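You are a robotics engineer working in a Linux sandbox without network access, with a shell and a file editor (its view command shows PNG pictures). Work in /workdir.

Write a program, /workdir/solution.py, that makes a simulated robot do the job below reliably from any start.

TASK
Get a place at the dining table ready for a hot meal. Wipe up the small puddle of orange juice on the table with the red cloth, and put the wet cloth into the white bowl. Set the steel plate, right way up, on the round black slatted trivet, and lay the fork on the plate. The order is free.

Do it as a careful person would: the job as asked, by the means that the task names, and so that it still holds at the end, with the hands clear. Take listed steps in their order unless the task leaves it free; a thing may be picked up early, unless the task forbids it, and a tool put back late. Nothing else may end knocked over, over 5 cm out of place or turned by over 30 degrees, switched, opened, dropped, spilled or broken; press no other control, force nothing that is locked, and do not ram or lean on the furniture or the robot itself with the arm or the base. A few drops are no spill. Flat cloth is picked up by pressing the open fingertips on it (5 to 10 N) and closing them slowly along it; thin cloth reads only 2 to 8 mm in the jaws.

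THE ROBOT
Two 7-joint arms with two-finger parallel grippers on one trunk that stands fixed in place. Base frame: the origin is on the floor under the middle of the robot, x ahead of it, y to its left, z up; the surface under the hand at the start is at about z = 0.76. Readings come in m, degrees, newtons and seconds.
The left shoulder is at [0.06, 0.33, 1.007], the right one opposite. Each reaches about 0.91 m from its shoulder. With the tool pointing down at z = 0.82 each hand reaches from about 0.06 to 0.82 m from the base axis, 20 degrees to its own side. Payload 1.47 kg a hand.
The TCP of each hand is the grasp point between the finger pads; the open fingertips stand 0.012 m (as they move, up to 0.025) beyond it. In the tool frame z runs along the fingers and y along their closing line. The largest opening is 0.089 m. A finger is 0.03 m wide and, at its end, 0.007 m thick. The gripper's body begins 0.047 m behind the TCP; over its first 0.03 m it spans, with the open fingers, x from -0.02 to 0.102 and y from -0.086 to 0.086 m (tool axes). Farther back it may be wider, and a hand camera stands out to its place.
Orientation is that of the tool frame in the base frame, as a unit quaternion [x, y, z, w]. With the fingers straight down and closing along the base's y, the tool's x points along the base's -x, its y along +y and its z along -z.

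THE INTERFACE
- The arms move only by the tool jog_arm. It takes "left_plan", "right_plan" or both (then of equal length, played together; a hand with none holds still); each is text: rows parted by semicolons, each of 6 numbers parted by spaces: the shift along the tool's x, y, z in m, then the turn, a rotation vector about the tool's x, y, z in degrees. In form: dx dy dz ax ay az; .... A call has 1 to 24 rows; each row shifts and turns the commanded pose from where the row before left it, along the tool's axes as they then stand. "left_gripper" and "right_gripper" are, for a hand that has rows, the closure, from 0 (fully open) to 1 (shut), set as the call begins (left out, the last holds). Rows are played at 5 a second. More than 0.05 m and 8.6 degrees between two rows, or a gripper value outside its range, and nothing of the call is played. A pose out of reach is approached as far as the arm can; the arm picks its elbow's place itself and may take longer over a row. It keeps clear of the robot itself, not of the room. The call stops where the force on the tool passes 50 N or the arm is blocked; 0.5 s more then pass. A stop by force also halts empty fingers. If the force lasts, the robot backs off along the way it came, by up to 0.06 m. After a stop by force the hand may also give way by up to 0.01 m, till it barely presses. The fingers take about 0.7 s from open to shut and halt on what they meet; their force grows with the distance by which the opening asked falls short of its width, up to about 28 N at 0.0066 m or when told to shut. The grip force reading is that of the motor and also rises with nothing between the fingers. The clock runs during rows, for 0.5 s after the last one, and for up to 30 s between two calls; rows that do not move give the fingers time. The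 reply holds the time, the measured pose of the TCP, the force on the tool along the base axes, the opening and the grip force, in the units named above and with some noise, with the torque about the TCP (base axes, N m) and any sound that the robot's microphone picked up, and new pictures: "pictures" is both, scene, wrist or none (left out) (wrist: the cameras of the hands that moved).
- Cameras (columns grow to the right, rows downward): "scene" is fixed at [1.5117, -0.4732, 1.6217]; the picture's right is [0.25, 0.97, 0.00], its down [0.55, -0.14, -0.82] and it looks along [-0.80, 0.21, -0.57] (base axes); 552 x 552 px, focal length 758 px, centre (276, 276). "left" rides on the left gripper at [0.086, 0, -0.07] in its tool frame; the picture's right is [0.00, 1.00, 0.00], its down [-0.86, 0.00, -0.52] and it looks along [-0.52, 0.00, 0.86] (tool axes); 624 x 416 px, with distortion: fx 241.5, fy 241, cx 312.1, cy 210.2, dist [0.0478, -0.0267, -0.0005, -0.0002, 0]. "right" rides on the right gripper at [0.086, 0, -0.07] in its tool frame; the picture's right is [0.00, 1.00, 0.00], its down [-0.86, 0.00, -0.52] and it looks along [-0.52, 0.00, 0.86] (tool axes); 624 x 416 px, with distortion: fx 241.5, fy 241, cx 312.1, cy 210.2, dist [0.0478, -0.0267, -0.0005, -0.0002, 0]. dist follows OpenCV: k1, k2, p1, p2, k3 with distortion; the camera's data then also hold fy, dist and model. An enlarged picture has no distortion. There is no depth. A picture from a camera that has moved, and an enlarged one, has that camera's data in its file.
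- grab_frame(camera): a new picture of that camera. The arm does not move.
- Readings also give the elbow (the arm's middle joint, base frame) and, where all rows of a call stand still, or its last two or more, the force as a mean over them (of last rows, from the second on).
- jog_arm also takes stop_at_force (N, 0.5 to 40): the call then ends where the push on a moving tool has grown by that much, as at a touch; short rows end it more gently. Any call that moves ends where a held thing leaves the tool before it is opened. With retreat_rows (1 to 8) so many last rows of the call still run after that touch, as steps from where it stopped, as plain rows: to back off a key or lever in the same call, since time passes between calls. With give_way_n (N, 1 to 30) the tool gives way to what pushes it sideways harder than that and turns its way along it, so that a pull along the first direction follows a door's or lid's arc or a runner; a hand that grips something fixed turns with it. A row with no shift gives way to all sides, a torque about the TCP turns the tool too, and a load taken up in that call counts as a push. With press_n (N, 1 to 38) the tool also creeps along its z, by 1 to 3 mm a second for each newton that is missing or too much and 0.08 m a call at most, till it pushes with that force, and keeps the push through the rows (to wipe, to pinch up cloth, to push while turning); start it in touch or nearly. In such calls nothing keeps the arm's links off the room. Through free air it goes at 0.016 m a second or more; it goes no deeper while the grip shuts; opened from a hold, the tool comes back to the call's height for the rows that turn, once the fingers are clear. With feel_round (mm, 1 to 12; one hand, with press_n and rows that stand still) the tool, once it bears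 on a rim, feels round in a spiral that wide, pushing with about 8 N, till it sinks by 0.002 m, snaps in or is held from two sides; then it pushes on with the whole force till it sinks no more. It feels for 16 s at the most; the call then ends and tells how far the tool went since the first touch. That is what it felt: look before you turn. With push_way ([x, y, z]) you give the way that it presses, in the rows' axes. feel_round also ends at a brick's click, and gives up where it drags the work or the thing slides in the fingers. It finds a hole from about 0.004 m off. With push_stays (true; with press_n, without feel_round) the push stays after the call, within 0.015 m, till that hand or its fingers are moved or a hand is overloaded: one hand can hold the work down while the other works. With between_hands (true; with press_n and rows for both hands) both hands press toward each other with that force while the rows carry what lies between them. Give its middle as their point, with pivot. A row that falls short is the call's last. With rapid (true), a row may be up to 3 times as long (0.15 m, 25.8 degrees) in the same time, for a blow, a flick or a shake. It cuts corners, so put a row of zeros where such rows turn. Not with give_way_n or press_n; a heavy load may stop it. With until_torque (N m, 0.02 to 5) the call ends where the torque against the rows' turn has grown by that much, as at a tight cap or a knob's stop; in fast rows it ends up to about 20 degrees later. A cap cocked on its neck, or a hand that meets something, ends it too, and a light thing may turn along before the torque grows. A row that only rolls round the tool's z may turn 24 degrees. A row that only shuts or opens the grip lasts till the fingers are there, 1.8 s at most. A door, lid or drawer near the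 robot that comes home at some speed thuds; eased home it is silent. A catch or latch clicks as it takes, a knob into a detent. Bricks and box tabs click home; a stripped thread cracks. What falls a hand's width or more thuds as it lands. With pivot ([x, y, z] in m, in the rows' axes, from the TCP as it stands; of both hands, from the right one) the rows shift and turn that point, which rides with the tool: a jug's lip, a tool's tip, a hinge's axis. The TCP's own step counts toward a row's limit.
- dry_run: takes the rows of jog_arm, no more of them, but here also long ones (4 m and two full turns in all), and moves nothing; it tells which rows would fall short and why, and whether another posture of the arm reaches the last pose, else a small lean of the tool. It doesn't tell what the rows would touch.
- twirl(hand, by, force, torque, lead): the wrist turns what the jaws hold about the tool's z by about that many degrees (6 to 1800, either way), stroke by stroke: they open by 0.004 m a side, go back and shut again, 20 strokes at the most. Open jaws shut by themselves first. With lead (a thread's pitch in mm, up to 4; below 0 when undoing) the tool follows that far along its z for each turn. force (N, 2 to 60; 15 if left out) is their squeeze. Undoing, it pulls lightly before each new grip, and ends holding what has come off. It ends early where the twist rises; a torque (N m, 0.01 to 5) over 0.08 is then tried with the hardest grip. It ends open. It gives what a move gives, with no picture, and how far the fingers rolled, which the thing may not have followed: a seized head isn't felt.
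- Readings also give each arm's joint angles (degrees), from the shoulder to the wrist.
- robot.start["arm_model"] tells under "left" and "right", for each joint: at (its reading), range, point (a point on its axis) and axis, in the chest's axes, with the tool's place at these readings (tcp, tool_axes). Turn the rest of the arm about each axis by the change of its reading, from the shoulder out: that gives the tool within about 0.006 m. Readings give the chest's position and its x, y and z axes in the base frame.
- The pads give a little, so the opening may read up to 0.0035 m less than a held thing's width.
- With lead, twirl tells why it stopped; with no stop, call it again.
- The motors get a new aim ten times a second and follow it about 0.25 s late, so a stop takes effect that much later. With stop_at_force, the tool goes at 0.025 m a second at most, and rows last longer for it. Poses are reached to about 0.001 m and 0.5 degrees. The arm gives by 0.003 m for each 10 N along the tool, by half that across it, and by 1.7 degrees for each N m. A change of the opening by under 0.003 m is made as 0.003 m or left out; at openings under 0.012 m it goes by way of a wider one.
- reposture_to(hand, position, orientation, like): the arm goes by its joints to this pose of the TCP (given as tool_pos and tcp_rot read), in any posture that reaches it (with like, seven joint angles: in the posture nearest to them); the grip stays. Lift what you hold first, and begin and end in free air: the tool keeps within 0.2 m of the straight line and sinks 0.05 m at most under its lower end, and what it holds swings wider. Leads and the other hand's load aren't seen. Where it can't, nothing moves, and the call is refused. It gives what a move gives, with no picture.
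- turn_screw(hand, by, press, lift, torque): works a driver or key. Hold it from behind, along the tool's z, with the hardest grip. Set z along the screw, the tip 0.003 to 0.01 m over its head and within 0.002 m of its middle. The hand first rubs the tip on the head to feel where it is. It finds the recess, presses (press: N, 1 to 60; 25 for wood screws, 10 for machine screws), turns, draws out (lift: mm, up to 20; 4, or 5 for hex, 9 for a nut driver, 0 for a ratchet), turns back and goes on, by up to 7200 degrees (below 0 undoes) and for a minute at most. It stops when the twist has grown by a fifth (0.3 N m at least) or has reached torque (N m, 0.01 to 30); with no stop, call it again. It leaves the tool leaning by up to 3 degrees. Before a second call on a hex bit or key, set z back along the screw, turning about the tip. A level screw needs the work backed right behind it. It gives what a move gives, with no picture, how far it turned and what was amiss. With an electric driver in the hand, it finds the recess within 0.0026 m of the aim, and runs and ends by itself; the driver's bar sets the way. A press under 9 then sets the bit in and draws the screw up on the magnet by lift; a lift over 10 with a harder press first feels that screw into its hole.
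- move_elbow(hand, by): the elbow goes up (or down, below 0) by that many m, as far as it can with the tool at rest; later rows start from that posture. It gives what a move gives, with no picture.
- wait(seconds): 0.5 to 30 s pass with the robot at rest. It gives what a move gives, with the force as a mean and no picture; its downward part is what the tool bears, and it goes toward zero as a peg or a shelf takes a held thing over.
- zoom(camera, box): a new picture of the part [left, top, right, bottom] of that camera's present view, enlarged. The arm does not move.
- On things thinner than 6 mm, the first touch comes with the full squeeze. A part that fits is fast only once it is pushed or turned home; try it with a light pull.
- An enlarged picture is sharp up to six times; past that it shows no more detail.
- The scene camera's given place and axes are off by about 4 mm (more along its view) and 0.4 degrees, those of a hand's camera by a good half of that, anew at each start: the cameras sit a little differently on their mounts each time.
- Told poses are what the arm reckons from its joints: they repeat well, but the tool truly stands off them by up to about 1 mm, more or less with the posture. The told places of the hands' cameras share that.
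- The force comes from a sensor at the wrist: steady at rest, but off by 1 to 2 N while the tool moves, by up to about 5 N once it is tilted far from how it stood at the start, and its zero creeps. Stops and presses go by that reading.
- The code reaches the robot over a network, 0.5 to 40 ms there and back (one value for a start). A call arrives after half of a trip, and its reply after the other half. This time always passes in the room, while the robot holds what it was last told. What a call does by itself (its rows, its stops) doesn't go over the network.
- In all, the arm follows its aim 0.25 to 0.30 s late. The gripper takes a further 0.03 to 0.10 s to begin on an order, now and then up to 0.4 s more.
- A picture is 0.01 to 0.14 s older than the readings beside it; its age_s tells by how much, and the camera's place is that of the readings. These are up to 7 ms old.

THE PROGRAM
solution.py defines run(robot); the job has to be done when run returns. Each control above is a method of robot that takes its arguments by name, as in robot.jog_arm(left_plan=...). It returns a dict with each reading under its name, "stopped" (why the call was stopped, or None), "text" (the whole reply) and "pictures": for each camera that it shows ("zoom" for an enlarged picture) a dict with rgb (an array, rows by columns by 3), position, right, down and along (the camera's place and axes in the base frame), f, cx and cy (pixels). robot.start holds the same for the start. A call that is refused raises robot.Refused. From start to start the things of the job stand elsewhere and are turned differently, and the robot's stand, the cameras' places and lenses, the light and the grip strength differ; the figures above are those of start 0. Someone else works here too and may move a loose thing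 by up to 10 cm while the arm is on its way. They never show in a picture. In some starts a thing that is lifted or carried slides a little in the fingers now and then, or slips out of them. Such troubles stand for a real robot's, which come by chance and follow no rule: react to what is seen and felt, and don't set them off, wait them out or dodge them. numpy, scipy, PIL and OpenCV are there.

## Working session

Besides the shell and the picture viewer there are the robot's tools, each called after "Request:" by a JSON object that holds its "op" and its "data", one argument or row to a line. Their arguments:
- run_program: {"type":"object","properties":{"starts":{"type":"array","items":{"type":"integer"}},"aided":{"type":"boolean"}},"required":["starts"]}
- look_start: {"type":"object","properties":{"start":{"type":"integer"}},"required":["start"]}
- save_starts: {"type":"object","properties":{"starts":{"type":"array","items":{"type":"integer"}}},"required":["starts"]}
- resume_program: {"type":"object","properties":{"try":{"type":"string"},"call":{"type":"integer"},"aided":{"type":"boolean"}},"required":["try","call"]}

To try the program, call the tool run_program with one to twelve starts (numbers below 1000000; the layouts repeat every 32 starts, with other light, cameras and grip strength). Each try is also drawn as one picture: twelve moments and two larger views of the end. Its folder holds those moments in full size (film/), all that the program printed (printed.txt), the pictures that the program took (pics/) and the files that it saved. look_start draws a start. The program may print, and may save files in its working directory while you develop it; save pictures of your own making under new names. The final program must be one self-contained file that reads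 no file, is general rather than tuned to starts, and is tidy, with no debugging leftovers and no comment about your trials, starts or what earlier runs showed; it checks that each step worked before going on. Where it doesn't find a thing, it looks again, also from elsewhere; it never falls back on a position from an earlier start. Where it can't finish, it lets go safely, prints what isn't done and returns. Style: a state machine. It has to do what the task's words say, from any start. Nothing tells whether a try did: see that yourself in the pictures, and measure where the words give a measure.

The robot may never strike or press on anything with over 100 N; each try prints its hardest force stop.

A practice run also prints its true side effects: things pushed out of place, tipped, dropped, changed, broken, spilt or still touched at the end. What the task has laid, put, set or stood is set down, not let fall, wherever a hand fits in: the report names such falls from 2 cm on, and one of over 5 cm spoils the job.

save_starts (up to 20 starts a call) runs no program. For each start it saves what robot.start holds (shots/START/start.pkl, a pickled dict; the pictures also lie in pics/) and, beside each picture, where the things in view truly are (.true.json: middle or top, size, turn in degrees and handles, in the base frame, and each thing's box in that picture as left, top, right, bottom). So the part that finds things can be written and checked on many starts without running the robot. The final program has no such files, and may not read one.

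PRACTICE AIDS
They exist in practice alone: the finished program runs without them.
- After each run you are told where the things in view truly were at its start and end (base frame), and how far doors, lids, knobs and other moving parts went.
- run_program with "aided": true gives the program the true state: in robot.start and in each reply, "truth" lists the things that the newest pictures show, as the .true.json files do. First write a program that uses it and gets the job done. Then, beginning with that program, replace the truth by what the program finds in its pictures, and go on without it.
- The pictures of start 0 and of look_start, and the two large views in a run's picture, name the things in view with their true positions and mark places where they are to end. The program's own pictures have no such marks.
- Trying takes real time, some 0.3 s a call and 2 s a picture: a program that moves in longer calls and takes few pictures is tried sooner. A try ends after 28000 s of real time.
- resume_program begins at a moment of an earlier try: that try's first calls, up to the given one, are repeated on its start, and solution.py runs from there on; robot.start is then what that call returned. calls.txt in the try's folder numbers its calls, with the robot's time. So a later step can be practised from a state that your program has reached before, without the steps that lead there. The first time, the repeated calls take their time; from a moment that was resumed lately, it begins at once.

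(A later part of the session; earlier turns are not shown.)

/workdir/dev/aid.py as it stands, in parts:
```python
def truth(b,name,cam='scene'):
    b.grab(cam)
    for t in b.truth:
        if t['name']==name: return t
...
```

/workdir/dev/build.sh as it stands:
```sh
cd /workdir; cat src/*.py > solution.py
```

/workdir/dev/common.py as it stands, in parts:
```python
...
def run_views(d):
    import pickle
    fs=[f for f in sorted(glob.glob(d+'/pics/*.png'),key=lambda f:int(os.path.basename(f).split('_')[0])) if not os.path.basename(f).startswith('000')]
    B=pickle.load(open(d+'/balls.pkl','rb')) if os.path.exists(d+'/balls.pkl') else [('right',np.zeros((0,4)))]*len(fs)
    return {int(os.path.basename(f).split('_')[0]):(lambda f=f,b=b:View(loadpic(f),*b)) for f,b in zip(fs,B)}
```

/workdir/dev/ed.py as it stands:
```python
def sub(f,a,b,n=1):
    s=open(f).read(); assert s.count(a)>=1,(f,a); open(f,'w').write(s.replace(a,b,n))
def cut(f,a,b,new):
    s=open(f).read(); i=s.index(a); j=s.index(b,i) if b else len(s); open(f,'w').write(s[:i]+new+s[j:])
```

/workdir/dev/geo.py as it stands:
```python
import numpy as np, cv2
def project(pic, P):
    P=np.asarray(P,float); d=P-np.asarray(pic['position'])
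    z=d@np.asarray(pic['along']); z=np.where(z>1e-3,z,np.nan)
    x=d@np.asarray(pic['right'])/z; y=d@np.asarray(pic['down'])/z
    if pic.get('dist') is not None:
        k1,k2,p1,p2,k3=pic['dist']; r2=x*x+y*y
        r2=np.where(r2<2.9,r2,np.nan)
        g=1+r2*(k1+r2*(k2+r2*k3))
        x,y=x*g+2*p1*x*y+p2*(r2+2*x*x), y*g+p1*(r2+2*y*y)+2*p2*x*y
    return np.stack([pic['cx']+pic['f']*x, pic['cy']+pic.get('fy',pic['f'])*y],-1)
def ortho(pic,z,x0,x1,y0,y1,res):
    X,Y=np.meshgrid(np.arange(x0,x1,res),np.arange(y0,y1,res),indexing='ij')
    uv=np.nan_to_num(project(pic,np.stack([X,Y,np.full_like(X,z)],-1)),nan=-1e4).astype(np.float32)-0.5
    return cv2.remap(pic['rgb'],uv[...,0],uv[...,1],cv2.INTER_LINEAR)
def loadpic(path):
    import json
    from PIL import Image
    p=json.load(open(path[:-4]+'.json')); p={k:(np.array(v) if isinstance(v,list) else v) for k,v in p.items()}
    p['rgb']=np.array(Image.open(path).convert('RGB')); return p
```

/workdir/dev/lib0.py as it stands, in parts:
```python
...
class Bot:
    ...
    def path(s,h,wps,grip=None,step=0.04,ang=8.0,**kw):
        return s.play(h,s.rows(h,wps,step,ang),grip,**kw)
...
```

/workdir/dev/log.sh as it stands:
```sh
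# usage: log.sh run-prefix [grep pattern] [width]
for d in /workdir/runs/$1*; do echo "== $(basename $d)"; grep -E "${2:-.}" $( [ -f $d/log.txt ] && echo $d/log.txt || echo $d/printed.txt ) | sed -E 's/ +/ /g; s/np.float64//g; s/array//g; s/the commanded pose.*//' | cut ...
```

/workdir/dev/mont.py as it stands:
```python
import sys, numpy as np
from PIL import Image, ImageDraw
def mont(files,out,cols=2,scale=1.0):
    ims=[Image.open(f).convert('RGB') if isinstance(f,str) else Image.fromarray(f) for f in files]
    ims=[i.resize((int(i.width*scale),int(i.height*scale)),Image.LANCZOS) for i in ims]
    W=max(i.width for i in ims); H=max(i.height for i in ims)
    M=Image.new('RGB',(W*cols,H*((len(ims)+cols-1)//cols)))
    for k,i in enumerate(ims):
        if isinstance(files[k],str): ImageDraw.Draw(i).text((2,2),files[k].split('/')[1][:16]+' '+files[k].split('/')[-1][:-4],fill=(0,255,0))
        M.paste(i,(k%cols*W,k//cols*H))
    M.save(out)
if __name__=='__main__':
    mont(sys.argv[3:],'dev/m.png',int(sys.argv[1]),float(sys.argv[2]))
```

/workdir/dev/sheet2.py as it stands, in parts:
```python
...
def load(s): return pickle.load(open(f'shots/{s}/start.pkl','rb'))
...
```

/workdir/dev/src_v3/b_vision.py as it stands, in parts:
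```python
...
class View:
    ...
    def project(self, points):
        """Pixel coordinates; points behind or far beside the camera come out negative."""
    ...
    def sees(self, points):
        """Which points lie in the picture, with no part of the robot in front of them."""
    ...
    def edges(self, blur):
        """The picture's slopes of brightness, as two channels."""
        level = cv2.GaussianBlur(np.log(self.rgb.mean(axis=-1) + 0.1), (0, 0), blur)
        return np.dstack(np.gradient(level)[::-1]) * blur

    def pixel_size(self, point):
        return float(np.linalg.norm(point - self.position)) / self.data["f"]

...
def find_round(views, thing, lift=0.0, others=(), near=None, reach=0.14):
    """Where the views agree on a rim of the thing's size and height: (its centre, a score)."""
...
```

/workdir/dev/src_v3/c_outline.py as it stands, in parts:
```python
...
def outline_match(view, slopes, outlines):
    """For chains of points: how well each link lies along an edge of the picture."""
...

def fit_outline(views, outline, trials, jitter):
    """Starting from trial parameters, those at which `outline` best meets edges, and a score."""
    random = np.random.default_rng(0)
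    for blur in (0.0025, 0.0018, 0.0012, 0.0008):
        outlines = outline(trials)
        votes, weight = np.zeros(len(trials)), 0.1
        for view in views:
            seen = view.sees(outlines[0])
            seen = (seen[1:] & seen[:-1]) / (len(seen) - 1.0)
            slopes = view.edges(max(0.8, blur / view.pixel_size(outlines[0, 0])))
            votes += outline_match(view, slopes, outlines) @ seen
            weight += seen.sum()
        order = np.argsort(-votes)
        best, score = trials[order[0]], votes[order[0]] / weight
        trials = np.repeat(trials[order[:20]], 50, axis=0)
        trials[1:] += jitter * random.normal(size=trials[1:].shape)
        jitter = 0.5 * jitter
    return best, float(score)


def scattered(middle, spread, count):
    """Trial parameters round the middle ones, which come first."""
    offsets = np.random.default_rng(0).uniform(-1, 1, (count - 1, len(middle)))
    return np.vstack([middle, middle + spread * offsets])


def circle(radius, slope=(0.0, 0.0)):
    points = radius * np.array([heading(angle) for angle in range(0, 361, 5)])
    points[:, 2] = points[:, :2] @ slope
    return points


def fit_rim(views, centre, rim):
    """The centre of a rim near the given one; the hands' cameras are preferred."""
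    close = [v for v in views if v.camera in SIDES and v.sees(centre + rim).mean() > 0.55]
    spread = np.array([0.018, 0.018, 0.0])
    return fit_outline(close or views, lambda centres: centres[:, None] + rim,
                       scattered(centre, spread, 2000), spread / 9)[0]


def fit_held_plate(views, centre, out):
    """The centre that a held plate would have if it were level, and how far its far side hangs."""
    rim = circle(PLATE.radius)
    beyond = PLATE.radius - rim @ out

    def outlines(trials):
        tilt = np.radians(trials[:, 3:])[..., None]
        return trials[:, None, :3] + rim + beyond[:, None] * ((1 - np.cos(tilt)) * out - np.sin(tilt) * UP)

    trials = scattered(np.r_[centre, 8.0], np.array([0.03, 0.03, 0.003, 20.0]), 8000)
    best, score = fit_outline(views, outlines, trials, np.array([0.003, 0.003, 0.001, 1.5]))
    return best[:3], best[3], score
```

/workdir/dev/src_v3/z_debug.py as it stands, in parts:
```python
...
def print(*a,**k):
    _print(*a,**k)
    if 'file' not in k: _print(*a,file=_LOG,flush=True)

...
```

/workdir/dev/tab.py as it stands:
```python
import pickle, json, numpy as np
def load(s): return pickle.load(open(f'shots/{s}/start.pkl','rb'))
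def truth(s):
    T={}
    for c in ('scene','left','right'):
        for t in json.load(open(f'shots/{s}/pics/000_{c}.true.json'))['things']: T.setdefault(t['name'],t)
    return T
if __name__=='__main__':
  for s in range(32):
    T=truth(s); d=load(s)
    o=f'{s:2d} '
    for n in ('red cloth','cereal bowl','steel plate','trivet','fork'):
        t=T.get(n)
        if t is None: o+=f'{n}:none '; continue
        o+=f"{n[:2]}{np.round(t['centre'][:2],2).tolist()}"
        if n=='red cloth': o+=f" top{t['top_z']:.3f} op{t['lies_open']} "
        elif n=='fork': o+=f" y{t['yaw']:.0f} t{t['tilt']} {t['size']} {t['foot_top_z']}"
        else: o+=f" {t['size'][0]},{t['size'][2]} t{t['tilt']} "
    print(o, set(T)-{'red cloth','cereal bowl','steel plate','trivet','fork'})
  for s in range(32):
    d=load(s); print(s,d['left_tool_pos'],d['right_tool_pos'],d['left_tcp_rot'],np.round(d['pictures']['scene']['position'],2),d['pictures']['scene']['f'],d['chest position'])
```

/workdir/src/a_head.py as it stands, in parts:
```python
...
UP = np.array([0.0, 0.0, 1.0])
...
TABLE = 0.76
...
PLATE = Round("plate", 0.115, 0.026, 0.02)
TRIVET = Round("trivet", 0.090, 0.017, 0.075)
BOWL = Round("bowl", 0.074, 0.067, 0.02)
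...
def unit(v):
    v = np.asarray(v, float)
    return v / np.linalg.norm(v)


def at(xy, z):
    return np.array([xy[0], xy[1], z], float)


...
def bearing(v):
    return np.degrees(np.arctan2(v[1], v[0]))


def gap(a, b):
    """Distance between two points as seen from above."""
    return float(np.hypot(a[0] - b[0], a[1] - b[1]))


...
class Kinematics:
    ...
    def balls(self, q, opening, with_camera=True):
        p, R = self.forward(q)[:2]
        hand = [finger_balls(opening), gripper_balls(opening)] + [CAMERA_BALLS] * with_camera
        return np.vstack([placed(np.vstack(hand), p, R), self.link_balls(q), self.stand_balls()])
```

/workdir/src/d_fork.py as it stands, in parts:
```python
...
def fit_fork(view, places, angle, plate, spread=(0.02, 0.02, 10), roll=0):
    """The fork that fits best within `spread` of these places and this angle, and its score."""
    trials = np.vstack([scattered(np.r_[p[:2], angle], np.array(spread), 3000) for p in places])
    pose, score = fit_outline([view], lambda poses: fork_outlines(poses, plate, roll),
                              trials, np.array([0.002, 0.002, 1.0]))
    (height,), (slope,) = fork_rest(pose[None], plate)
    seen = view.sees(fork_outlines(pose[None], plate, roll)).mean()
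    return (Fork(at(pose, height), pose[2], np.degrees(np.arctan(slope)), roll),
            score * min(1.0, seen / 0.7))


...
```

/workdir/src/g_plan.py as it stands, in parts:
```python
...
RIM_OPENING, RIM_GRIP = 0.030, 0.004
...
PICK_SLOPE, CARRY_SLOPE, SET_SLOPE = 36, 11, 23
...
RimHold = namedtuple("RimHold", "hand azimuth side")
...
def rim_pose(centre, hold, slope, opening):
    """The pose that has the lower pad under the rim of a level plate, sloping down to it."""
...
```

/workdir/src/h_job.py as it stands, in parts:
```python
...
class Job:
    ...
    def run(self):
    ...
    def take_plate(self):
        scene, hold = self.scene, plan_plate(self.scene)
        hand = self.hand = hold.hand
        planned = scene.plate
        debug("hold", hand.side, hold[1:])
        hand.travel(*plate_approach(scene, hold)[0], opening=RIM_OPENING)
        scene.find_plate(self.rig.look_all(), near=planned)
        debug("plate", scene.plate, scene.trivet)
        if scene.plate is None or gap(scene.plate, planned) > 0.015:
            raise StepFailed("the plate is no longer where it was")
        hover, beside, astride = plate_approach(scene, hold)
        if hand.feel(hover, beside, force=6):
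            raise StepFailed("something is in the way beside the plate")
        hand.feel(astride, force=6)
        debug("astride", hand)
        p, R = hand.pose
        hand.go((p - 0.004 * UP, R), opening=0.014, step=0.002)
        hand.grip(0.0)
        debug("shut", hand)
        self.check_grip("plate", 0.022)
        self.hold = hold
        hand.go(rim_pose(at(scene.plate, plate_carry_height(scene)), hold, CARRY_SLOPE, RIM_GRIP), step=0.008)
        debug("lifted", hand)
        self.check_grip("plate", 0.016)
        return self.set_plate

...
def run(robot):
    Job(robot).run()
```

```bash
cd /workdir && cat src/b_vision.py; ls runs/023_start219/pics | grep png | head -24 | tr '\n' ' '
```

```text
# ---------------------------------------------------------------- pictures

class View:
    """A picture with its camera's data and the parts of the robot that may hide things."""

    def __init__(self, picture, camera, robot_balls):
        self.data, self.camera = picture, camera
        self.balls, self.discs = robot_balls, []
        self.position = np.array(picture["position"], float)
        self.axes = np.array([picture["right"], picture["down"], picture["along"]], float)
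        self.rgb = np.asarray(picture["rgb"])[..., :3].astype(np.float32)
        points = Grid(*WORK_AREA, 0.008).points(TABLE)
        colours = self.sample(points)[self.sees(points)]
        if len(colours) < 30:
            colours = self.rgb.reshape(-1, 3)
        level = colours.min(axis=1)
        white = np.median(colours[level >= np.percentile(level, 60)], axis=0)
        self.rgb /= white + 1e-3
        self.trust = 0.4 if white.min() > 250 else 1.0      # overexposure hides pale things

    def project(self, points):
        """Pixel coordinates; points behind or far beside the camera come out negative."""
        c = self.data
        local = (np.asarray(points, float) - self.position) @ self.axes.T
        depth = np.maximum(local[..., 2], 1e-6)
        x, y = local[..., 0] / depth, local[..., 1] / depth
        outside = x * x + y * y > 2.6
        x, y = np.where(outside, 0.0, x), np.where(outside, 0.0, y)
        if c.get("dist") is not None:
            k1, k2, p1, p2, k3 = c["dist"]
            r2 = x * x + y * y
            gain = 1 + r2 * (k1 + r2 * (k2 + r2 * k3))
            x, y = (x * gain + 2 * p1 * x * y + p2 * (r2 + 2 * x * x),
                    y * gain + 2 * p2 * x * y + p1 * (r2 + 2 * y * y))
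        pixels = np.stack([c["cx"] + c["f"] * x, c["cy"] + c.get("fy", c["f"]) * y], axis=-1)
        return np.where(outside[..., None], -100.0, pixels)

    def sees(self, points):
        """Which points lie in the picture, with no part of the robot in front of them."""
        pixels = self.project(points)
        size = np.array(self.rgb.shape[1::-1])
        seen = ((pixels > 2) & (pixels < size - 2)).all(axis=-1)
        rays = np.asarray(points, float) - self.position
        lengths = np.linalg.norm(rays, axis=-1)
        for ball in self.balls:
            to_ball = ball[:3] - self.position
            tangent = to_ball @ to_ball - (1.08 * ball[3]) ** 2
            if tangent > 0:
                along = rays @ to_ball / lengths
                seen &= (along < np.sqrt(tangent)) | (along > lengths)
        for centre, radius in self.discs:
            crossing = self.position + rays * (centre[2] - self.position[2]) / rays[..., 2:]
            seen &= np.linalg.norm(crossing - centre, axis=-1) > radius
        return seen

    def past(self, centre, radius):
        """The same view, minding that a level disc hides what is behind it."""
        view = copy.copy(self)
        view.discs = self.discs + [(centre, radius)]
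        return view

    def sample(self, points, blur=0.0):
        """Colours at a 2-D array of points, scaled so that the table top is about 1."""
        rgb = cv2.GaussianBlur(self.rgb, (0, 0), blur) if blur > 0.5 else self.rgb
        pixels = (self.project(points) - 0.5).astype(np.float32)
        return cv2.remap(rgb, pixels[..., 0], pixels[..., 1], cv2.INTER_LINEAR,
                         borderMode=cv2.BORDER_REPLICATE)

    def edges(self, blur):
        """The picture's slopes of brightness, as two channels."""
        level = cv2.GaussianBlur(np.log(self.rgb.mean(axis=-1) + 0.1), (0, 0), blur)
        return np.dstack(np.gradient(level)[::-1]) * blur

    def pixel_size(self, point):
        return float(np.linalg.norm(point - self.position)) / self.data["f"]

    def from_above(self, grid, z):
        """The picture laid out on a level plane: its colours, and which cells are seen."""
        points = grid.points(z)
        middle = points[grid.shape[0] // 2, grid.shape[1] // 2]
        rgb = self.sample(points, 0.4 * grid.cell / self.pixel_size(middle))
        coarse = self.sees(points[::3, ::3]).astype(np.uint8)
        seen = cv2.resize(coarse, grid.shape[::-1], interpolation=cv2.INTER_NEAREST)
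        return rgb, cv2.erode(seen, np.ones((3, 3), np.uint8)) > 0


class Grid:
    """Square cells over a part of the table; rows run along x and columns along y."""

    def __init__(self, low, high, cell):
        self.low, self.cell = np.array(low, float), cell
        self.shape = tuple(int(n) for n in np.ceil((np.array(high) - self.low) / cell))

    @classmethod
    def around(cls, point, reach, cell):
        return cls(np.array(point[:2]) - reach, np.array(point[:2]) + reach, cell)

    def place(self, cells):
        return self.low + np.asarray(cells) * self.cell

    def cells(self, points):
        cells = np.round((np.asarray(points)[:, :2] - self.low) / self.cell).astype(int)
        return np.clip(cells, 0, np.array(self.shape) - 1)

    def mask(self, points):
        mask = np.zeros(self.shape, bool)
        mask[tuple(self.cells(points).T)] = True
        return mask

    def points(self, z):
        xy = self.place(np.moveaxis(np.indices(self.shape), 0, -1))
        return np.dstack([xy, np.full(self.shape, z)])

    def distance(self, point):
        return np.linalg.norm(self.points(0.0)[..., :2] - point[:2], axis=-1)

    def disc(self, radius):
        n = 2 * max(1, int(round(radius / self.cell))) + 1
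        return cv2.getStructuringElement(cv2.MORPH_ELLIPSE, (n, n))

    def grow(self, mask, by):
        return cv2.dilate(mask.astype(np.uint8), self.disc(by)) > 0

    def shrink(self, mask, by):
        return cv2.erode(mask.astype(np.uint8), self.disc(by)) > 0


def is_table(rgb):
    level = rgb.mean(axis=-1)
    return (level > 0.55) & (np.ptp(rgb, axis=-1) < 0.17 * level)


def is_red(rgb):
    r, g, b = np.moveaxis(rgb, -1, 0)
    return (r > 1.55 * g + 0.02) & (r > 1.55 * b + 0.02) & (g - b < 0.3 * (r - b))


def is_orange(rgb):
    r, g, b = np.moveaxis(rgb, -1, 0)
    return (r > 0.6) & (r - b > 0.2 * r) & (g - b > 0.25 * (r - b)) & (g - b < 0.75 * (r - b))


def patches(mask, grid, least_area):
    """The connected parts of a mask that are at least this large, each as a mask."""
    count, labels, stats, _ = cv2.connectedComponentsWithStats(mask.astype(np.uint8))
    return [labels == i for i in range(1, count)
            if stats[i, cv2.CC_STAT_AREA] * grid.cell ** 2 >= least_area]


def share(mask, within):
    return float((mask & within).sum()) / max(int(within.sum()), 1)


# ---------------------------------------------------------------- finding round things

def summed(image, kernel):
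    return signal.fftconvolve(image, kernel, mode="same")


def rim_evidence(rgb, seen, thing, cell):
    """For each cell: how much of a circle round it is an edge, and how much of it is seen."""
    level = cv2.GaussianBlur(np.log(rgb.mean(axis=-1) + 0.1), (0, 0), 0.8)
    slope = np.gradient(level, axis=0) + 1j * np.gradient(level, axis=1)
    edges = seen * slope ** 2 / (np.abs(slope) ** 2 + thing.contrast ** 2)
    n = int(thing.radius / cell) + 3
    spokes = np.add.outer(np.arange(-n, n + 1), 1j * np.arange(-n, n + 1))
    ring = np.exp(-0.5 * (np.abs(spokes) - thing.radius / cell) ** 2)
    ring /= ring.sum()
    match = summed(edges, ring * np.exp(-2j * np.angle(spokes))).real
    return match, summed(seen.astype(float), ring)


def face_evidence(rgb, seen, thing, grid):
    """For each cell: how well the disc round it has the thing's shade."""
    level = rgb.mean(axis=-1)
    if thing is TRIVET:
        fits = (level < 0.45) & ~is_red(rgb)
    else:
        fits = (level > (0.6 if thing is BOWL else 0.36)) | is_red(rgb)
    disc = grid.disc(0.9 * thing.radius).astype(float)
    return summed(1.0 * (fits & seen), disc) / (summed(1.0 * seen, disc) + 0.02 * disc.sum())


def find_round(views, thing, lift=0.0, others=(), near=None, reach=0.14):
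    """Where the views agree on a rim of the thing's size and height: (its centre, a score)."""
    z = TABLE + lift + thing.height
    grid = Grid(*WORK_AREA, 0.003) if near is None else Grid.around(near, reach + 0.13, 0.003)
    votes, weight = np.zeros(grid.shape), np.full(grid.shape, 0.3)
    for view in views:
        rgb, seen = view.from_above(grid, z)
        match, visible = rim_evidence(rgb, seen & ~grid.grow(is_red(rgb), 0.003), thing, grid.cell)
        vote = match * np.clip(face_evidence(rgb, seen, thing, grid) / 0.7, 0, 1)
        votes += view.trust * (0.8 * ndimage.maximum_filter(vote, size=5) + 0.2 * vote)
        weight += view.trust * visible
    score = votes / weight
    for centre, radius in others:
        score[grid.distance(centre) < radius + 0.3 * thing.radius] = 0
    if near is not None:
        score[grid.distance(near) > reach] = 0
    best = np.unravel_index(np.argmax(score), grid.shape)
    return at(grid.place(best), z), float(score[best])


# ---------------------------------------------------------------- finding cloth and puddle

Patch = namedtuple("Patch", "centre points area")


def as_patch(mask, grid):
    points = grid.place(np.argwhere(mask))
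    return Patch(points.mean(axis=0), points, len(points) * grid.cell ** 2)


def find_cloth(view, grid):
    """The largest red patch that lies on the table, or None."""
    rgb, seen = view.from_above(grid, TABLE + 0.012)
    red = grid.shrink(grid.grow(is_red(rgb) & seen, 0.005), 0.005)
    table, found = is_table(rgb), []
    for mask in patches(red, grid, 0.003):
        border = grid.grow(mask, 0.035) & ~grid.grow(mask, 0.015)
        if share(table, border & seen) > 0.5 and share(seen, border) > 0.35:
            found.append((as_patch(mask, grid), share(seen, border)))
    return max(found, key=lambda f: f[0].area, default=None)


def find_juice(view, grid, least_area):
    """The smooth orange patches that have bare table round them."""
    rgb, seen = view.from_above(grid, TABLE)
    orange = is_orange(rgb) & seen
    table, found = is_table(rgb), []
    for mask in patches(grid.shrink(grid.grow(orange, 0.006), 0.006), grid, least_area):
        mask = ndimage.binary_fill_holes(mask)
        patch = as_patch(mask, grid)
        border = grid.grow(mask, 0.025) & ~grid.grow(mask, 0.010) & seen
        smooth = share(rgb[..., 0] > 0.6, mask) > 0.95
        if patch.area < 0.008 and smooth and share(table, border) > 0.7:
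            found.append(patch)
    return found


def find_puddle(views):
    """The patch of juice that most views show, two at least; or None."""
    grid = Grid(*WORK_AREA, 0.002)
    found = [find_juice(view, grid, 0.0005) for view in views]
    rated = [(sum(any(gap(patch.centre, other.centre) < 0.03 for other in each) for each in found),
              patch.area, patch) for patch in sum(found, [])]
    return max((r for r in rated if r[0] >= 2), key=lambda r: r[:2], default=[None])[-1]
000_left.png 000_right.png 000_scene.png 006_right.png 007_left.png 008_scene.png 009_zoom.png 013_right.png 014_left.png 015_scene.png 022_right.png 023_left.png 024_scene.png 025_zoom.png 026_zoom.png 027_zoom.png 028_zoom.png 032_right.png 033_left.png 034_scene.png 041_right.png 042_left.png 043_scene.png 044_zoom.png 
```

```bash
cd /workdir && sh dev/log.sh 023_start219 "." 170 | sed -n '/145.7 s/,/188.5 s/p'; cat > dev/t17.py <<'E'
exec(open('/workdir/dev/common.py').read())
def draw(v,pts,col,im=None,s=2):
    if im is None: im=cv2.resize(np.ascontiguousarray(np.asarray(v.data['rgb'])[...,:3]),None,fx=s,fy=s,interpolation=cv2.INTER_CUBIC)
    px=v.project(pts)*s; se=v.sees(pts)
    for (x,y),k in zip(px,se): cv2.circle(im,(int(x),int(y)),2 if k else 1,col if k else (0,0,255),-1)
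    return im
if __name__=='__main__':
    V=run_views('runs/023_start219'); ims=[]
    for n,c in ((6,(0.423,-0.186)),(7,(0.423,-0.186)),(13,(0.423,-0.204)),(14,(0.423,-0.204))):
        v=V[n](); im=draw(v,at(c,0.786)+circle(0.115),(255,0,0)); im=draw(v,at((0.425,-0.199),0.786)+circle(0.115),(0,255,0),im)
        x,y=(v.project(at(c,0.786))*2).astype(int); x=int(np.clip(x,350,1248-350)); y=int(np.clip(y,250,832-250)); ims.append(im[y-250:y+250,x-350:x+350].copy())
        print(n,v.sees(at(c,0.786)+circle(0.115)).mean(),fit_rim([v],at((0.426,-0.203),0.786),circle(0.115)))
    mont(ims,'dev/m.png',2)
E
python3 dev/t17.py
```

```text
 145.7 s take_plate
 . hold right (288, -1)
 . rough plate [ 0.424 -0.204 0.786] 0.6756
 . rough trivet [0.375 0.112 0.777] 0.4801
 . plate [ 0.423 -0.204 0.786] [0.368 0.121 0.777]
 . astride [ 0.454 -0.301 0.795] w0.0295 F[ 0.4 -0.1 0.2] g0.2 m57 q[-24. 28. 6.]
 . shut [ 0.455 -0.301 0.792] w0.0131 F[ 0.3 -0.3 1.8] g28.3 m57 q[-24. 29. 6.]
 . lifted [ 0.457 -0.309 0.834] w0.0043 F[ 0.5 -0.2 -2. ] g26.3 m59 q[-32. 41. 7.]
 166.9 s set_plate
 . rough trivet [0.374 0.112 0.777] 0.4645
 . held [ 0.422 -0.202 0.835] [ 0.43 -0.211 0.838] 6.9713 0.5440 True [0.367 0.119 0.777] [ 0.457 -0.309 0.834] w0.0043 F[ 0.5 -0.2 -2. ] g26.3 m59 q[-32. 41. 7.]
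 . rough trivet [0.373 0.113 0.777] 0.4539
 . held [ 0.398 -0.07 0.84 ] [ 0.4 -0.081 0.839] 4.8607 0.5939 True [0.367 0.119 0.777] [ 0.432 -0.177 0.84 ] w0.0043 F[ 0.4 -0.3 -2.1] g26.9 m58 q[-24. 33. 15.]
 . rough trivet [0.379 0.104 0.777] 0.3183
 . held [0.363 0.129 0.836] [0.377 0.112 0.841] 5.3648 0.5105 False [0.367 0.119 0.777] [0.398 0.022 0.836] w0.0043 F[ 0.4 -0.3 -2. ] g26.1 m54 q[-8. 33. 28.]
 . down [0.388 0.03 0.802] [0.389 0.031 0.807] w0.0068 F[ 0.5 -0.7 2.4] g28.0 m53 q[-3. 32. 28.] -1.8000
 . open [0.388 0.031 0.809] w0.0212 F[ 0.5 -0.2 -0.5] g0.1 m52 q[-3. 30. 28.]
 180.2 s survey
 . bare right 1.0000
 . bare left 1.0000
 . bare scene 1.0000
 . rough plate [0.36 0.133 0.803] 0.6455
 . rough trivet [0.375 0.109 0.777] 0.3281
 . rough bowl [ 0.651 -0.344 0.827] 0.6114
 . fit right [0.71 0.099 0.76 ] 10.8817 0.0000 0.6743 1
 . plate [0.355 0.133 0.803] trivet [0.367 0.119 0.777] bowl [ 0.65 -0.336 0.827] fork (([0.71 , 0.099, 0.76 ]), 11) cloth (([ 0.909, -0.205]), 0.0279) puddle (([ 0.713, 
 188.5 s take_fork
6 0.958904109589041 [ 0.426 -0.195  0.786]
7 1.0 [ 0.423 -0.205  0.786]
13 0.7945205479452054 [ 0.424 -0.194  0.786]
14 1.0 [ 0.421 -0.206  0.786]
```

View /workdir/dev/m.png

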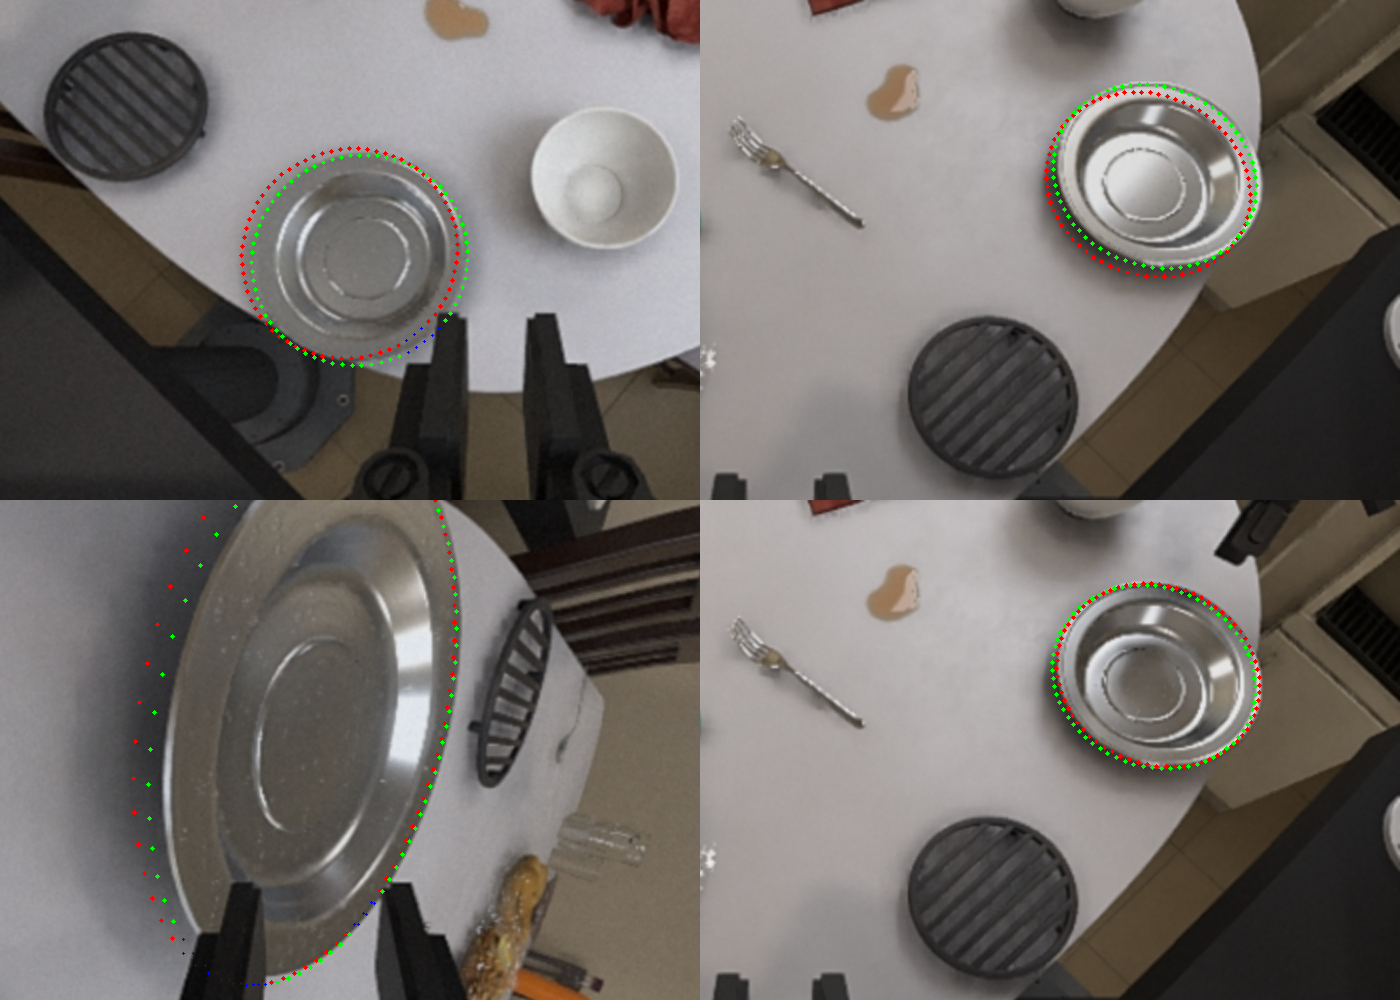

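```bash
cd /workdir && cat > dev/t18.py <<'E'
exec(open('/workdir/dev/common.py').read())
import re,pickle
from multiprocessing import Pool
cv2.setNumThreads(1)
def single(v,centre,rim,sp=0.018):
    spread=np.array([sp,sp,0.0])
    return fit_outline([v],lambda c:c[:,None]+rim,scattered(centre,spread,1500),spread/9)
def one(run):
    s=int(run.split('start')[1]); T=truth(s%32); V=run_views(run); out=[]
    fs=sorted(glob.glob(run+'/pics/*_scene.png'))[1:3]
    for k,f in enumerate(fs):
        n=int(os.path.basename(f).split('_')[0]); vs=[V[n-2](),V[n-1](),V[n]()]
        for th,name in ((PLATE,'steel plate'),(TRIVET,'trivet'),(BOWL,'cereal bowl')):
            t=at(T[name]['centre'],TABLE+th.height); rough,sc=find_round(vs,th,near=t,reach=0.04)
            rim=circle(th.radius); j=fit_rim(vs,rough,rim)
            per=[]
            for v in vs:
                se=v.sees(rough+rim).mean()
                if se>0.3:
                    c,score=single(v,rough,rim); d=rough-v.position
                    per.append((v.camera,(c-t)[:2],score,se,np.linalg.norm(d),-d[2]/np.linalg.norm(d)))
            out.append((run[5:],k,th.name,(rough-t)[:2],(j-t)[:2],per))
    return out
if __name__=='__main__':
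    runs=[r for a in ('016','017','018','023') for r in sorted(glob.glob('runs/'+a+'*')) if os.path.exists(r+'/balls.pkl')]
    with Pool(os.cpu_count()) as P: R=sum(P.map(one,runs),[])
    pickle.dump(R,open('dev/t18.pkl','wb')); print(len(runs))
E
time python3 dev/t18.py
cat > dev/t18b.py <<'E'
import pickle,numpy as np
np.set_printoptions(precision=1,suppress=True,linewidth=200)
R=pickle.load(open('dev/t18.pkl','rb'))
def stat(name,E):
    E=np.array(E)*1000; n=np.linalg.norm(E,axis=1); ok=n<30
    print(f'{name:34s} n{ok.sum()} mean {E[ok].mean(0)} rms {np.sqrt((n[ok]**2).mean()):.1f} worst {np.sort(n[ok])[-4:]}')
for th in ('plate','trivet','bowl'):
  for k in (0,1):
    S=[r for r in R if r[2]==th and r[1]==k and np.linalg.norm(r[3])<0.02]
    print('--',th,k)
    stat('rough',[r[3] for r in S]); stat('joint',[r[4] for r in S])
    for cam in ('right','left','scene'):
        E=[p[1] for r in S for p in r[5] if p[0]==cam]
        if E: stat(cam+f' sc {np.mean([p[2] for r in S for p in r[5] if p[0]==cam]):.2f}',E)
    for nm,w in (('w1',lambda p:p[2]**2*p[3]**2/(0.4+p[4])**2),('w2',lambda p:p[2]**2*p[3]**2*p[5]**2/(0.4+p[4])**2),('w3',lambda p:p[2]**4*p[3]**2*p[5]**2/(0.4+p[4])**2)):
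        stat(nm,[np.average([p[1] for p in r[5]],axis=0,weights=[w(p) for p in r[5]]) for r in S])
E
python3 dev/t18b.py
```

```text
36
-- plate 0
rough                              n36 mean [0.3 0.3] rms 5.2 worst [ 8.1  8.2  9.9 10.6]
joint                              n36 mean [-0.8 -0.3] rms 4.9 worst [ 7.9  8.3  8.9 13.4]
right sc 0.53                      n36 mean [-1.1  0.5] rms 5.1 worst [ 8.   8.2  8.2 11.2]
left sc 0.72                       n36 mean [-0.3 -1.2] rms 4.9 worst [ 8.6  9.   9.3 12. ]
scene sc 0.71                      n36 mean [0.9 0.7] rms 8.5 worst [13.4 13.5 14.6 18.5]
w1                                 n36 mean [-0.3 -0.1] rms 3.6 worst [5.2 5.6 5.7 6.2]
w2                                 n36 mean [-0.6  0. ] rms 3.5 worst [5.4 5.4 5.7 6.1]
w3                                 n36 mean [-0.5 -0. ] rms 3.8 worst [5.6 5.7 6.5 7. ]
-- plate 1
rough                              n36 mean [ 0.5 -0.9] rms 4.9 worst [ 8.1  8.1 10.6 11.2]
joint                              n36 mean [-0.6 -0.7] rms 4.3 worst [7.1 7.3 7.8 7.9]
right sc 0.70                      n36 mean [-1.6  1. ] rms 4.8 worst [ 6.5  7.   9.4 11.5]
left sc 0.72                       n36 mean [-0.3 -0.9] rms 5.0 worst [ 7.9  9.1  9.3 11.8]
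scene sc 0.69                      n36 mean [1.1 0.1] rms 8.9 worst [13.3 15.7 16.6 22.2]
w1                                 n36 mean [-1.   0.2] rms 3.2 worst [4.4 4.7 4.7 5.9]
w2                                 n36 mean [-0.6  0. ] rms 3.1 worst [4.3 4.4 4.4 6.1]
w3                                 n36 mean [-0.7  0. ] rms 3.3 worst [4.6 4.8 5.  6.1]
-- trivet 0
rough                              n36 mean [ 1.4 -1.1] rms 4.5 worst [6.4 8.6 8.6 8.9]
joint                              n36 mean [ 0.5 -1.2] rms 3.2 worst [4.6 5.  7.1 9.4]
right sc 0.82                      n36 mean [-0.1 -3.7] rms 6.7 worst [10.8 12.  13.9 14.3]
left sc 0.86                       n36 mean [0.8 0.4] rms 3.2 worst [5.1 5.5 6.5 6.6]
scene sc 0.82                      n36 mean [ 4.1 -1.1] rms 10.3 worst [19.5 19.6 20.  20.9]
w1                                 n36 mean [ 1.1 -1.2] rms 3.4 worst [4.7 5.4 6.3 6.6]
w2                                 n36 mean [ 1.  -0.7] rms 3.0 worst [4.7 5.2 5.2 5.3]
w3                                 n36 mean [ 1.  -0.6] rms 3.0 worst [4.7 5.1 5.1 5.3]
-- trivet 1
rough                              n36 mean [ 2.1 -0.8] rms 5.5 worst [ 8.6  8.9 10.6 11.7]
joint                              n36 mean [ 0.4 -0.3] rms 3.6 worst [5.9 7.  7.5 9. ]
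right sc 0.59                      n27 mean [-0.1 -5.8] rms 14.7 worst [20.9 22.3 22.5 27.6]
left sc 0.86                       n35 mean [0.9 0.4] rms 3.2 worst [5.2 5.5 6.4 6.6]
scene sc 0.82                      n35 mean [ 4.1 -0.4] rms 9.9 worst [15.2 19.6 19.6 20.1]
w1                                 n36 mean [ 1.6 -1.5] rms 5.0 worst [ 8.3  9.3 10.9 11.8]
w2                                 n36 mean [1.5 0.1] rms 3.3 worst [4.9 4.9 5.9 6.6]
w3                                 n36 mean [1.4 0.2] rms 3.3 worst [5.  5.  6.1 6.5]
-- bowl 0
rough                              n36 mean [0.7 0.9] rms 4.5 worst [5.7 8.1 9.4 9.9]
joint                              n36 mean [-2.5 -0.2] rms 4.9 worst [ 7.1  7.9  8.3 10.3]
right sc 0.67                      n29 mean [-3.2  0.5] rms 4.8 worst [7.  7.1 7.9 8.2]
left sc 0.58                       n18 mean [ 1.9 -1.7] rms 6.0 worst [ 8.5 10.2 10.2 13.8]
scene sc 0.67                      n36 mean [1.4 1.1] rms 8.2 worst [12.6 12.9 13.5 20. ]
w1                                 n36 mean [-1.2  0.6] rms 4.4 worst [6.3 8.1 8.2 8.7]
w2                                 n36 mean [-1.4  0.7] rms 4.7 worst [6.4 8.  9.3 9.6]
w3                                 n36 mean [-1.4  0.7] rms 4.8 worst [6.5 8.1 9.2 9.6]
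-- bowl 1
rough                              n35 mean [2.5 1.4] rms 7.5 worst [10.2 10.2 11.7 19. ]
joint                              n35 mean [1.4 1. ] rms 7.2 worst [12.4 12.7 13.5 14.1]
right sc 0.62                      n2 mean [-5.8  0. ] rms 8.8 worst [ 5.3 11.3]
left sc 0.58                       n19 mean [ 2.4 -0.5] rms 6.2 worst [ 8.9  9.9 10.3 13.4]
scene sc 0.68                      n32 mean [1.6 1.6] rms 8.2 worst [12.8 13.5 14.8 17.5]
w1                                 n35 mean [1.2 1.4] rms 6.8 worst [11.2 12.4 12.8 13.5]
w2                                 n35 mean [1.3 1.7] rms 7.0 worst [11.2 12.4 12.8 13.5]
w3                                 n35 mean [1.2 1.7] rms 7.1 worst [11.2 12.4 12.8 13.5]
real	0m34.685s
user	0m57.494s
sys	0m3.390s
```

```bash
cd /workdir && python3 - <<'E'
exec(open('dev/ed.py').read())
cut('src/c_outline.py','def fit_rim(','def fit_held_plate','''def consensus(views, outline, trials, jitter):
    """The mean of what each view fits, and of its score.

    The cameras disagree by some millimetres, so each is fitted alone.  Clear, near and
    steep views count most.
    """
    fits, weights = [np.r_[trials[0], 0.0]], [1e-6]
    first = outline(trials[:1])[0]
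    for view in views:
        seen, ray = view.sees(first).mean(), first.mean(axis=0) - view.position
        if seen > 0.3:
            fits.append(np.r_[fit_outline(view, outline, trials, jitter)])
            weights.append((fits[-1][-1] * seen * unit(ray)[2] / (0.4 + np.linalg.norm(ray))) ** 2)
    mean = np.average(fits, axis=0, weights=weights)
    return mean[:-1], mean[-1]


def fit_rim(views, centre, rim):
    """The centre of a rim near the given one."""
    spread = np.array([0.018, 0.018, 0.0])
    return consensus(views, lambda centres: centres[:, None] + rim,
                     scattered(centre, spread, 1500), spread / 9)[0]


''')
cut('src/c_outline.py','def fit_outline(','def scattered','''def fit_outline(view, outline, trials, jitter):
    """Starting from trial parameters, those at which `outline` best meets edges, and a score."""
    random = np.random.default_rng(0)
    for blur in (0.0025, 0.0018, 0.0012, 0.0008):
        outlines = outline(trials)
        seen = view.sees(outlines[0])
        seen = (seen[1:] & seen[:-1]) / (len(seen) - 1.0)
        slopes = view.edges(max(0.8, blur / view.pixel_size(outlines[0, 0])))
        votes = outline_match(view, slopes, outlines) @ seen
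        order = np.argsort(-votes)
        best, score = trials[order[0]], votes[order[0]] / (0.1 + seen.sum())
        trials = np.repeat(trials[order[:20]], 50, axis=0)
        trials[1:] += jitter * random.normal(size=trials[1:].shape)
        jitter = 0.5 * jitter
    return best, float(score)


''')
sub('src/c_outline.py','best, score = fit_outline(views, outlines, trials,','best, score = consensus(views, outlines, trials,')
sub('src/d_fork.py','fit_outline([view], ','fit_outline(view, ')
E
cat > dev/t19.py <<'E'
exec(open('/workdir/dev/common.py').read())
import re,pickle
from multiprocessing import Pool
cv2.setNumThreads(1)
def arr(s): return np.array([float(x) for x in s.split()])
def one(run):
    L=open(run+'/log.txt').read().split('\n'); V=run_views(run)
    sc=[int(os.path.basename(f).split('_')[0]) for f in sorted(glob.glob(run+'/pics/*_scene.png'))[1:]]
    # each look_all is followed by exactly one 'rough plate' or 'held' line until the plate is down
    k=-1; last=None
    for i,l in enumerate(L):
        if 'rough plate' in l: k+=1
        if '. hold ' in l: az=int(re.search(r'\((-?\d+),',l).group(1))
        if '. held' in l:
            k+=1; a=re.findall(r'\[(.*?)\]',l); last=(k,arr(a[0]),arr(a[1]),arr(a[3]),float(l.split(']')[2].split()[0]))
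        if '. down' in l and last:
            down=arr(re.findall(r'\[(.*?)\]',l)[1]); break
    else: return None
    k2,centre,seen,tcp,tilt=last
    def views(k): n=sc[k]; return [V[n-2](),V[n-1](),V[n]()]
    vs=views(k2+1); rough,_=find_round(vs,PLATE,TRIVET.height,near=centre); fin=fit_rim(vs,rough,circle(PLATE.radius))
    out=unit(at(tcp-centre,0)); 
    hold=RimHold(None,bearing(out),1)
    exp=down-rim_pose(np.zeros(3),hold,SET_SLOPE,RIM_GRIP)[0]
    vs=views(k2); M=np.array([out[:2],np.cross(UP,out)[:2]])
    per=[]
    for v in vs:
        c,t,s=fit_held_plate([v],centre,out); per.append((v.camera,M@(c-centre)[:2],t,s))
    c,t,s=fit_held_plate(vs,centre,out)
    return run[5:],M@(fin-exp)[:2],M@(seen-centre)[:2],tilt,M@(c-centre)[:2],t,s,per
if __name__=='__main__':
    runs=[r for a in ('016','017','018','023') for r in sorted(glob.glob('runs/'+a+'*')) if os.path.exists(r+'/balls.pkl')]
    with Pool(os.cpu_count()) as P: R=[r for r in P.map(one,runs) if r]
    pickle.dump(R,open('dev/t19.pkl','wb'))
    f=lambda v:'%4d%4d'%tuple(np.round(v*1000))
    for r in R: print(r[0][9:],'true',f(r[1]),'| joint',f(r[2]),'%3d'%r[3],'| new',f(r[4]),'%3d'%r[5],'%.2f |'%r[6],*[f'{p[0][0]}{f(p[1])} {p[2]:3.0f} {p[3]:.2f}' for p in r[7]])
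    for n,E in (('zero',[r[1] for r in R]),('joint',[r[1]-r[2] for r in R]),('new',[r[1]-r[4] for r in R])): print(n,np.mean(E,0)*1000,np.std(E,0)*1000)
E
python3 dev/t19.py
```

```text
multiprocessing.pool.RemoteTraceback: 
"""
Traceback (most recent call last):
  File "/workdir/dev/t19.py", line 21, in one
    vs=views(k2+1); rough,_=find_round(vs,PLATE,TRIVET.height,near=centre); fin=fit_rim(vs,rough,circle(PLATE.radius))
  File "/workdir/dev/t19.py", line 20, in views
    def views(k): n=sc[k]; return [V[n-2](),V[n-1](),V[n]()]
                                   ~^^^^^
KeyError: 46
"""

The above exception was the direct cause of the following exception:

Traceback (most recent call last):
  File "/workdir/dev/t19.py", line 33, in <module>
    with Pool(os.cpu_count()) as P: R=[r for r in P.map(one,runs) if r]
                                                  ~~~~~^^^^^^^^^^
KeyError: 46
```

```bash
cd /workdir && sed -i 's/def views(k): n=sc\[k\]; return .*/def views(k): ks=sorted(V); i=ks.index(sc[k]); return [V[n]() for n in ks[i-2:i+1]]/' dev/t19.py && python3 dev/t19.py
```

```text
192 true    8  28 | joint    4   0   4 | new    5  -2   4 0.62 | r -27   1   8 0.68 l   6   1   4 0.52 s   6  -5   5 0.74
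193 true    6   2 | joint   -3   0   7 | new    3   1   7 0.67 | r -11  -8   8 0.59 l   4   1   8 0.65 s  -1   3   5 0.75
194 true    2  -1 | joint    2  -1   3 | new    0  -3   6 0.68 | r -20 -19   6 0.66 l   2   1   7 0.63 s  -8 -15   5 0.86
195 true    2   2 | joint    4   2   5 | new    2   2   4 0.70 | r -32 -10   7 0.70 l   4   1   5 0.69 s  -1   5   4 0.73
196 true    8   3 | joint   13  -1   0 | new   11   2  -4 0.76 | r  19 -26  -5 0.61 l   9   0  -5 0.75 s  17  12  -5 0.78
197 true   -8   0 | joint   -5   4   4 | new   -7   3   4 0.67 | r -23  16   7 0.70 l  -2   7   6 0.59 s -11  -1   3 0.74
198 true   -2  -7 | joint   -5  -8   4 | new   -2  -8   7 0.68 | r  13  11   5 0.65 l   0  -8   8 0.65 s  -9 -11   6 0.77
199 true   -4   1 | joint   -6   0   5 | new  -10  -2  12 0.64 | r -28  -6   8 0.72 l -10  -2  14 0.64 s  -9   0   6 0.62
200 true    6  -3 | joint    4  -1  -7 | new    4  -2  -8 0.68 | r   9 -29  -6 0.68 l   4   0  -9 0.65 s   5  -4  -7 0.79
201 true   -1  -1 | joint  -10  -4   5 | new    2  -1   5 0.62 | r   9   0   5 0.58 l -27   2   7 0.68 s -10  -3   5 0.71
202 true   -1   1 | joint   -4  -4   6 | new   -4  -5   7 0.66 | r -26  -2   7 0.68 l  -4  -6   8 0.64 s   0   0   5 0.77
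203 true   -1  -2 | joint    2  -1   4 | new   -4  -5  11 0.67 | r -28 -11   6 0.66 l  -5  -4  15 0.61 s   0  -9   4 0.85
204 true    4  -4 | joint    1  -3   3 | new    2  -4   4 0.69 | r -34   0   5 0.65 l   3  -6   5 0.69 s   3   2   3 0.73
205 true   -1   0 | joint   -6  -2   8 | new    2  -2   4 0.67 | r  12   6   5 0.68 l   2  -4   5 0.65 s   4   8   5 0.78
206 true   -1  -2 | joint    3   0   5 | new    1  -1   7 0.68 | r -26 -19   7 0.72 l   0   0   8 0.68 s   5  -2   6 0.70
207 true    4   2 | joint    6   1  -5 | new    7   2  -5 0.73 | r  10 -27  -6 0.69 l   8   1  -6 0.72 s   5   9  -7 0.79
208 true    5   0 | joint    5   3   4 | new    0  -1   4 0.63 | r -29   8   6 0.70 l   7   5   5 0.55 s -11 -13   5 0.75
209 true    6   2 | joint   -1   1   5 | new    0  -1  11 0.66 | r  -7  -5   6 0.69 l   0  -3  15 0.61 s  -2   3   5 0.78
210 true    2  30 | joint    8  -5   6 | new    3  -1   6 0.65 | r -10 -30   5 0.68 l   0   5   6 0.55 s   7  -8   6 0.77
211 true    5  -2 | joint    6   1  -8 | new    6  -1  -7 0.69 | r -15   3  -8 0.58 l   6   1  -7 0.69 s   8  -9  -7 0.71
212 true    8   0 | joint    8  -3  -2 | new    7  -1  -5 0.73 | r  25 -30  -3 0.64 l   6  -1  -5 0.73 s  15   3  -4 0.74
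213 true    3   1 | joint    3   1   5 | new    4   0   5 0.70 | r -16  -7   7 0.72 l   4   5   5 0.60 s   6  -4   6 0.80
214 true   -1  -2 | joint    0  -2   4 | new   -1  -3   6 0.65 | r -14  -8   7 0.74 l  -1  -1   7 0.64 s  -2  -8   6 0.67
215 true    7   0 | joint    5   0  -5 | new    7  -1  -5 0.71 | r  24 -30  -4 0.61 l   6   0  -5 0.66 s   8  -1  -6 0.85
216 true   -1  -1 | joint   -1  -1   6 | new    0  -2   7 0.70 | r -16 -10   7 0.68 l   1   0   8 0.66 s  -5  -9   4 0.83
217 true -372-228 | joint    4  -2  -5 | new    4  -3  -5 0.75 | r  13 -26  -4 0.66 l   5  -2  -6 0.75 s   0  -6  -6 0.74
241 true -373-228 | joint    4   1  -4 | new    5   0  -4 0.74 | r  -7 -21  -4 0.69 l   7   1  -4 0.73 s   3   0  -6 0.77
243 true    5  -3 | joint    5  -1   4 | new    3  -4   7 0.68 | r -20  -3   6 0.61 l   6  -2   8 0.64 s  -7 -13   6 0.85
218 true    5   0 | joint    4   2  -5 | new    4   0  -4 0.73 | r   0 -27  -3 0.71 l   5   1  -5 0.74 s   1  -1  -4 0.69
219 true    4   1 | joint   21   8   5 | new    3   1   5 0.72 | r -15   4   4 0.68 l   2   1   5 0.72 s  10   6   5 0.75
220 true    6   0 | joint    8   8  -5 | new    7  -2   3 0.61 | r  14 -12  16 0.72 l  10  -5   7 0.51 s   0   6  -5 0.81
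221 true    7   2 | joint    3   3  -3 | new    7   2  -5 0.76 | r  -4 -25  -4 0.63 l   8   2  -6 0.75 s   4   3  -5 0.80
222 true   10 -29 | joint    4   5   5 | new    6  -2   4 0.65 | r -28   5   6 0.72 l  10  -4   5 0.59 s  -1   1   5 0.79
223 true   -1 -38 | joint   -7  -7   7 | new   -5  -8   7 0.73 | r  17   7   5 0.64 l  -3 -10   8 0.71 s -13   0   5 0.80
226 true    5   0 | joint    2   0  -4 | new    4   0  -6 0.73 | r  -4 -26  -6 0.73 l   6   1  -7 0.71 s   0   0  -6 0.77
273 true    8  -6 | joint    9  -5   4 | new    3  -7  11 0.69 | r -25 -11   6 0.70 l   1  -6  16 0.61 s   8  -7   5 0.81
zero [-17.779 -13.422] [86.183 53.133]
joint [-20.226 -12.998] [86.567 53.064]
new [-20.043 -11.834] [86.717 53.041]
```

```bash
cd /workdir && python3 - <<'E'
exec(open('dev/ed.py').read())
sub('src/h_job.py','gap(scene.plate, planned) > 0.015:','gap(scene.plate, planned) > 0.025:')
E
sh dev/build.sh; cat runs/017_start211/printed.txt | cut -c1-120 | grep -v '^   \.' | head -40; awk '$2>160 && $2<185' runs/017_start211/calls.txt | tr '\n' ';'
```

```text
   0.0 s  survey
   7.4 s  take_plate
  24.5 s  set_plate
  37.1 s  survey
  43.5 s  take_fork
          the left arm was stopped in row 8 (left hand): the arm was blocked (upper arm on something outside); the comma
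  54.9 s  let_go
  57.7 s  survey
  76.6 s  take_fork
          the left arm was stopped in row 8 (left hand): the arm was blocked (upper arm on something outside); the comma
  92.7 s  let_go
  95.4 s  survey
 117.2 s  take_fork
          the left arm was stopped in row 6 (left hand): the held thing left the tool; the commanded pose is now the mea
 139.1 s  let_go
 141.8 s  survey
 147.9 s  take_fork
 168.0 s  lay_fork
          the left arm was stopped in row 6 (left hand): the held thing left the tool; the commanded pose is now the mea
 169.8 s  let_go
 172.6 s  survey
 188.6 s  take_fork
          the fork is no longer where it was
 193.6 s  let_go
 197.3 s  survey
 207.7 s  take_fork
          the fork is no longer where it was
 212.7 s  let_go
 215.5 s  survey
 225.2 s  take_cloth
 248.3 s  wipe
 266.3 s  stow_cloth
 277.0 s  survey
 287.7 s  finish
Not done: the fork is not on the plate.
140 160.9 s jog_arm;141 162.2 s jog_arm;142 163.5 s jog_arm;143 164.2 s jog_arm;144 165.6 s jog_arm;145 168.0 s jog_arm;146 169.8 s jog_arm;147 171.2 s jog_arm;148 172.6 s jog_arm;149 174.4 s jog_arm;150 177.7 s reposture_to;151 179.1 s jog_arm;152 179.1 s grab_frame;153 179.1 s grab_frame;154 179.1 s grab_frame;155 179.2 s zoom;156 179.2 s zoom;157 179.3 s zoom;158 180.0 s zoom;159 181.0 s zoom;160 181.9 s zoom;161 183.2 s zoom;162 184.2 s zoom;
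```

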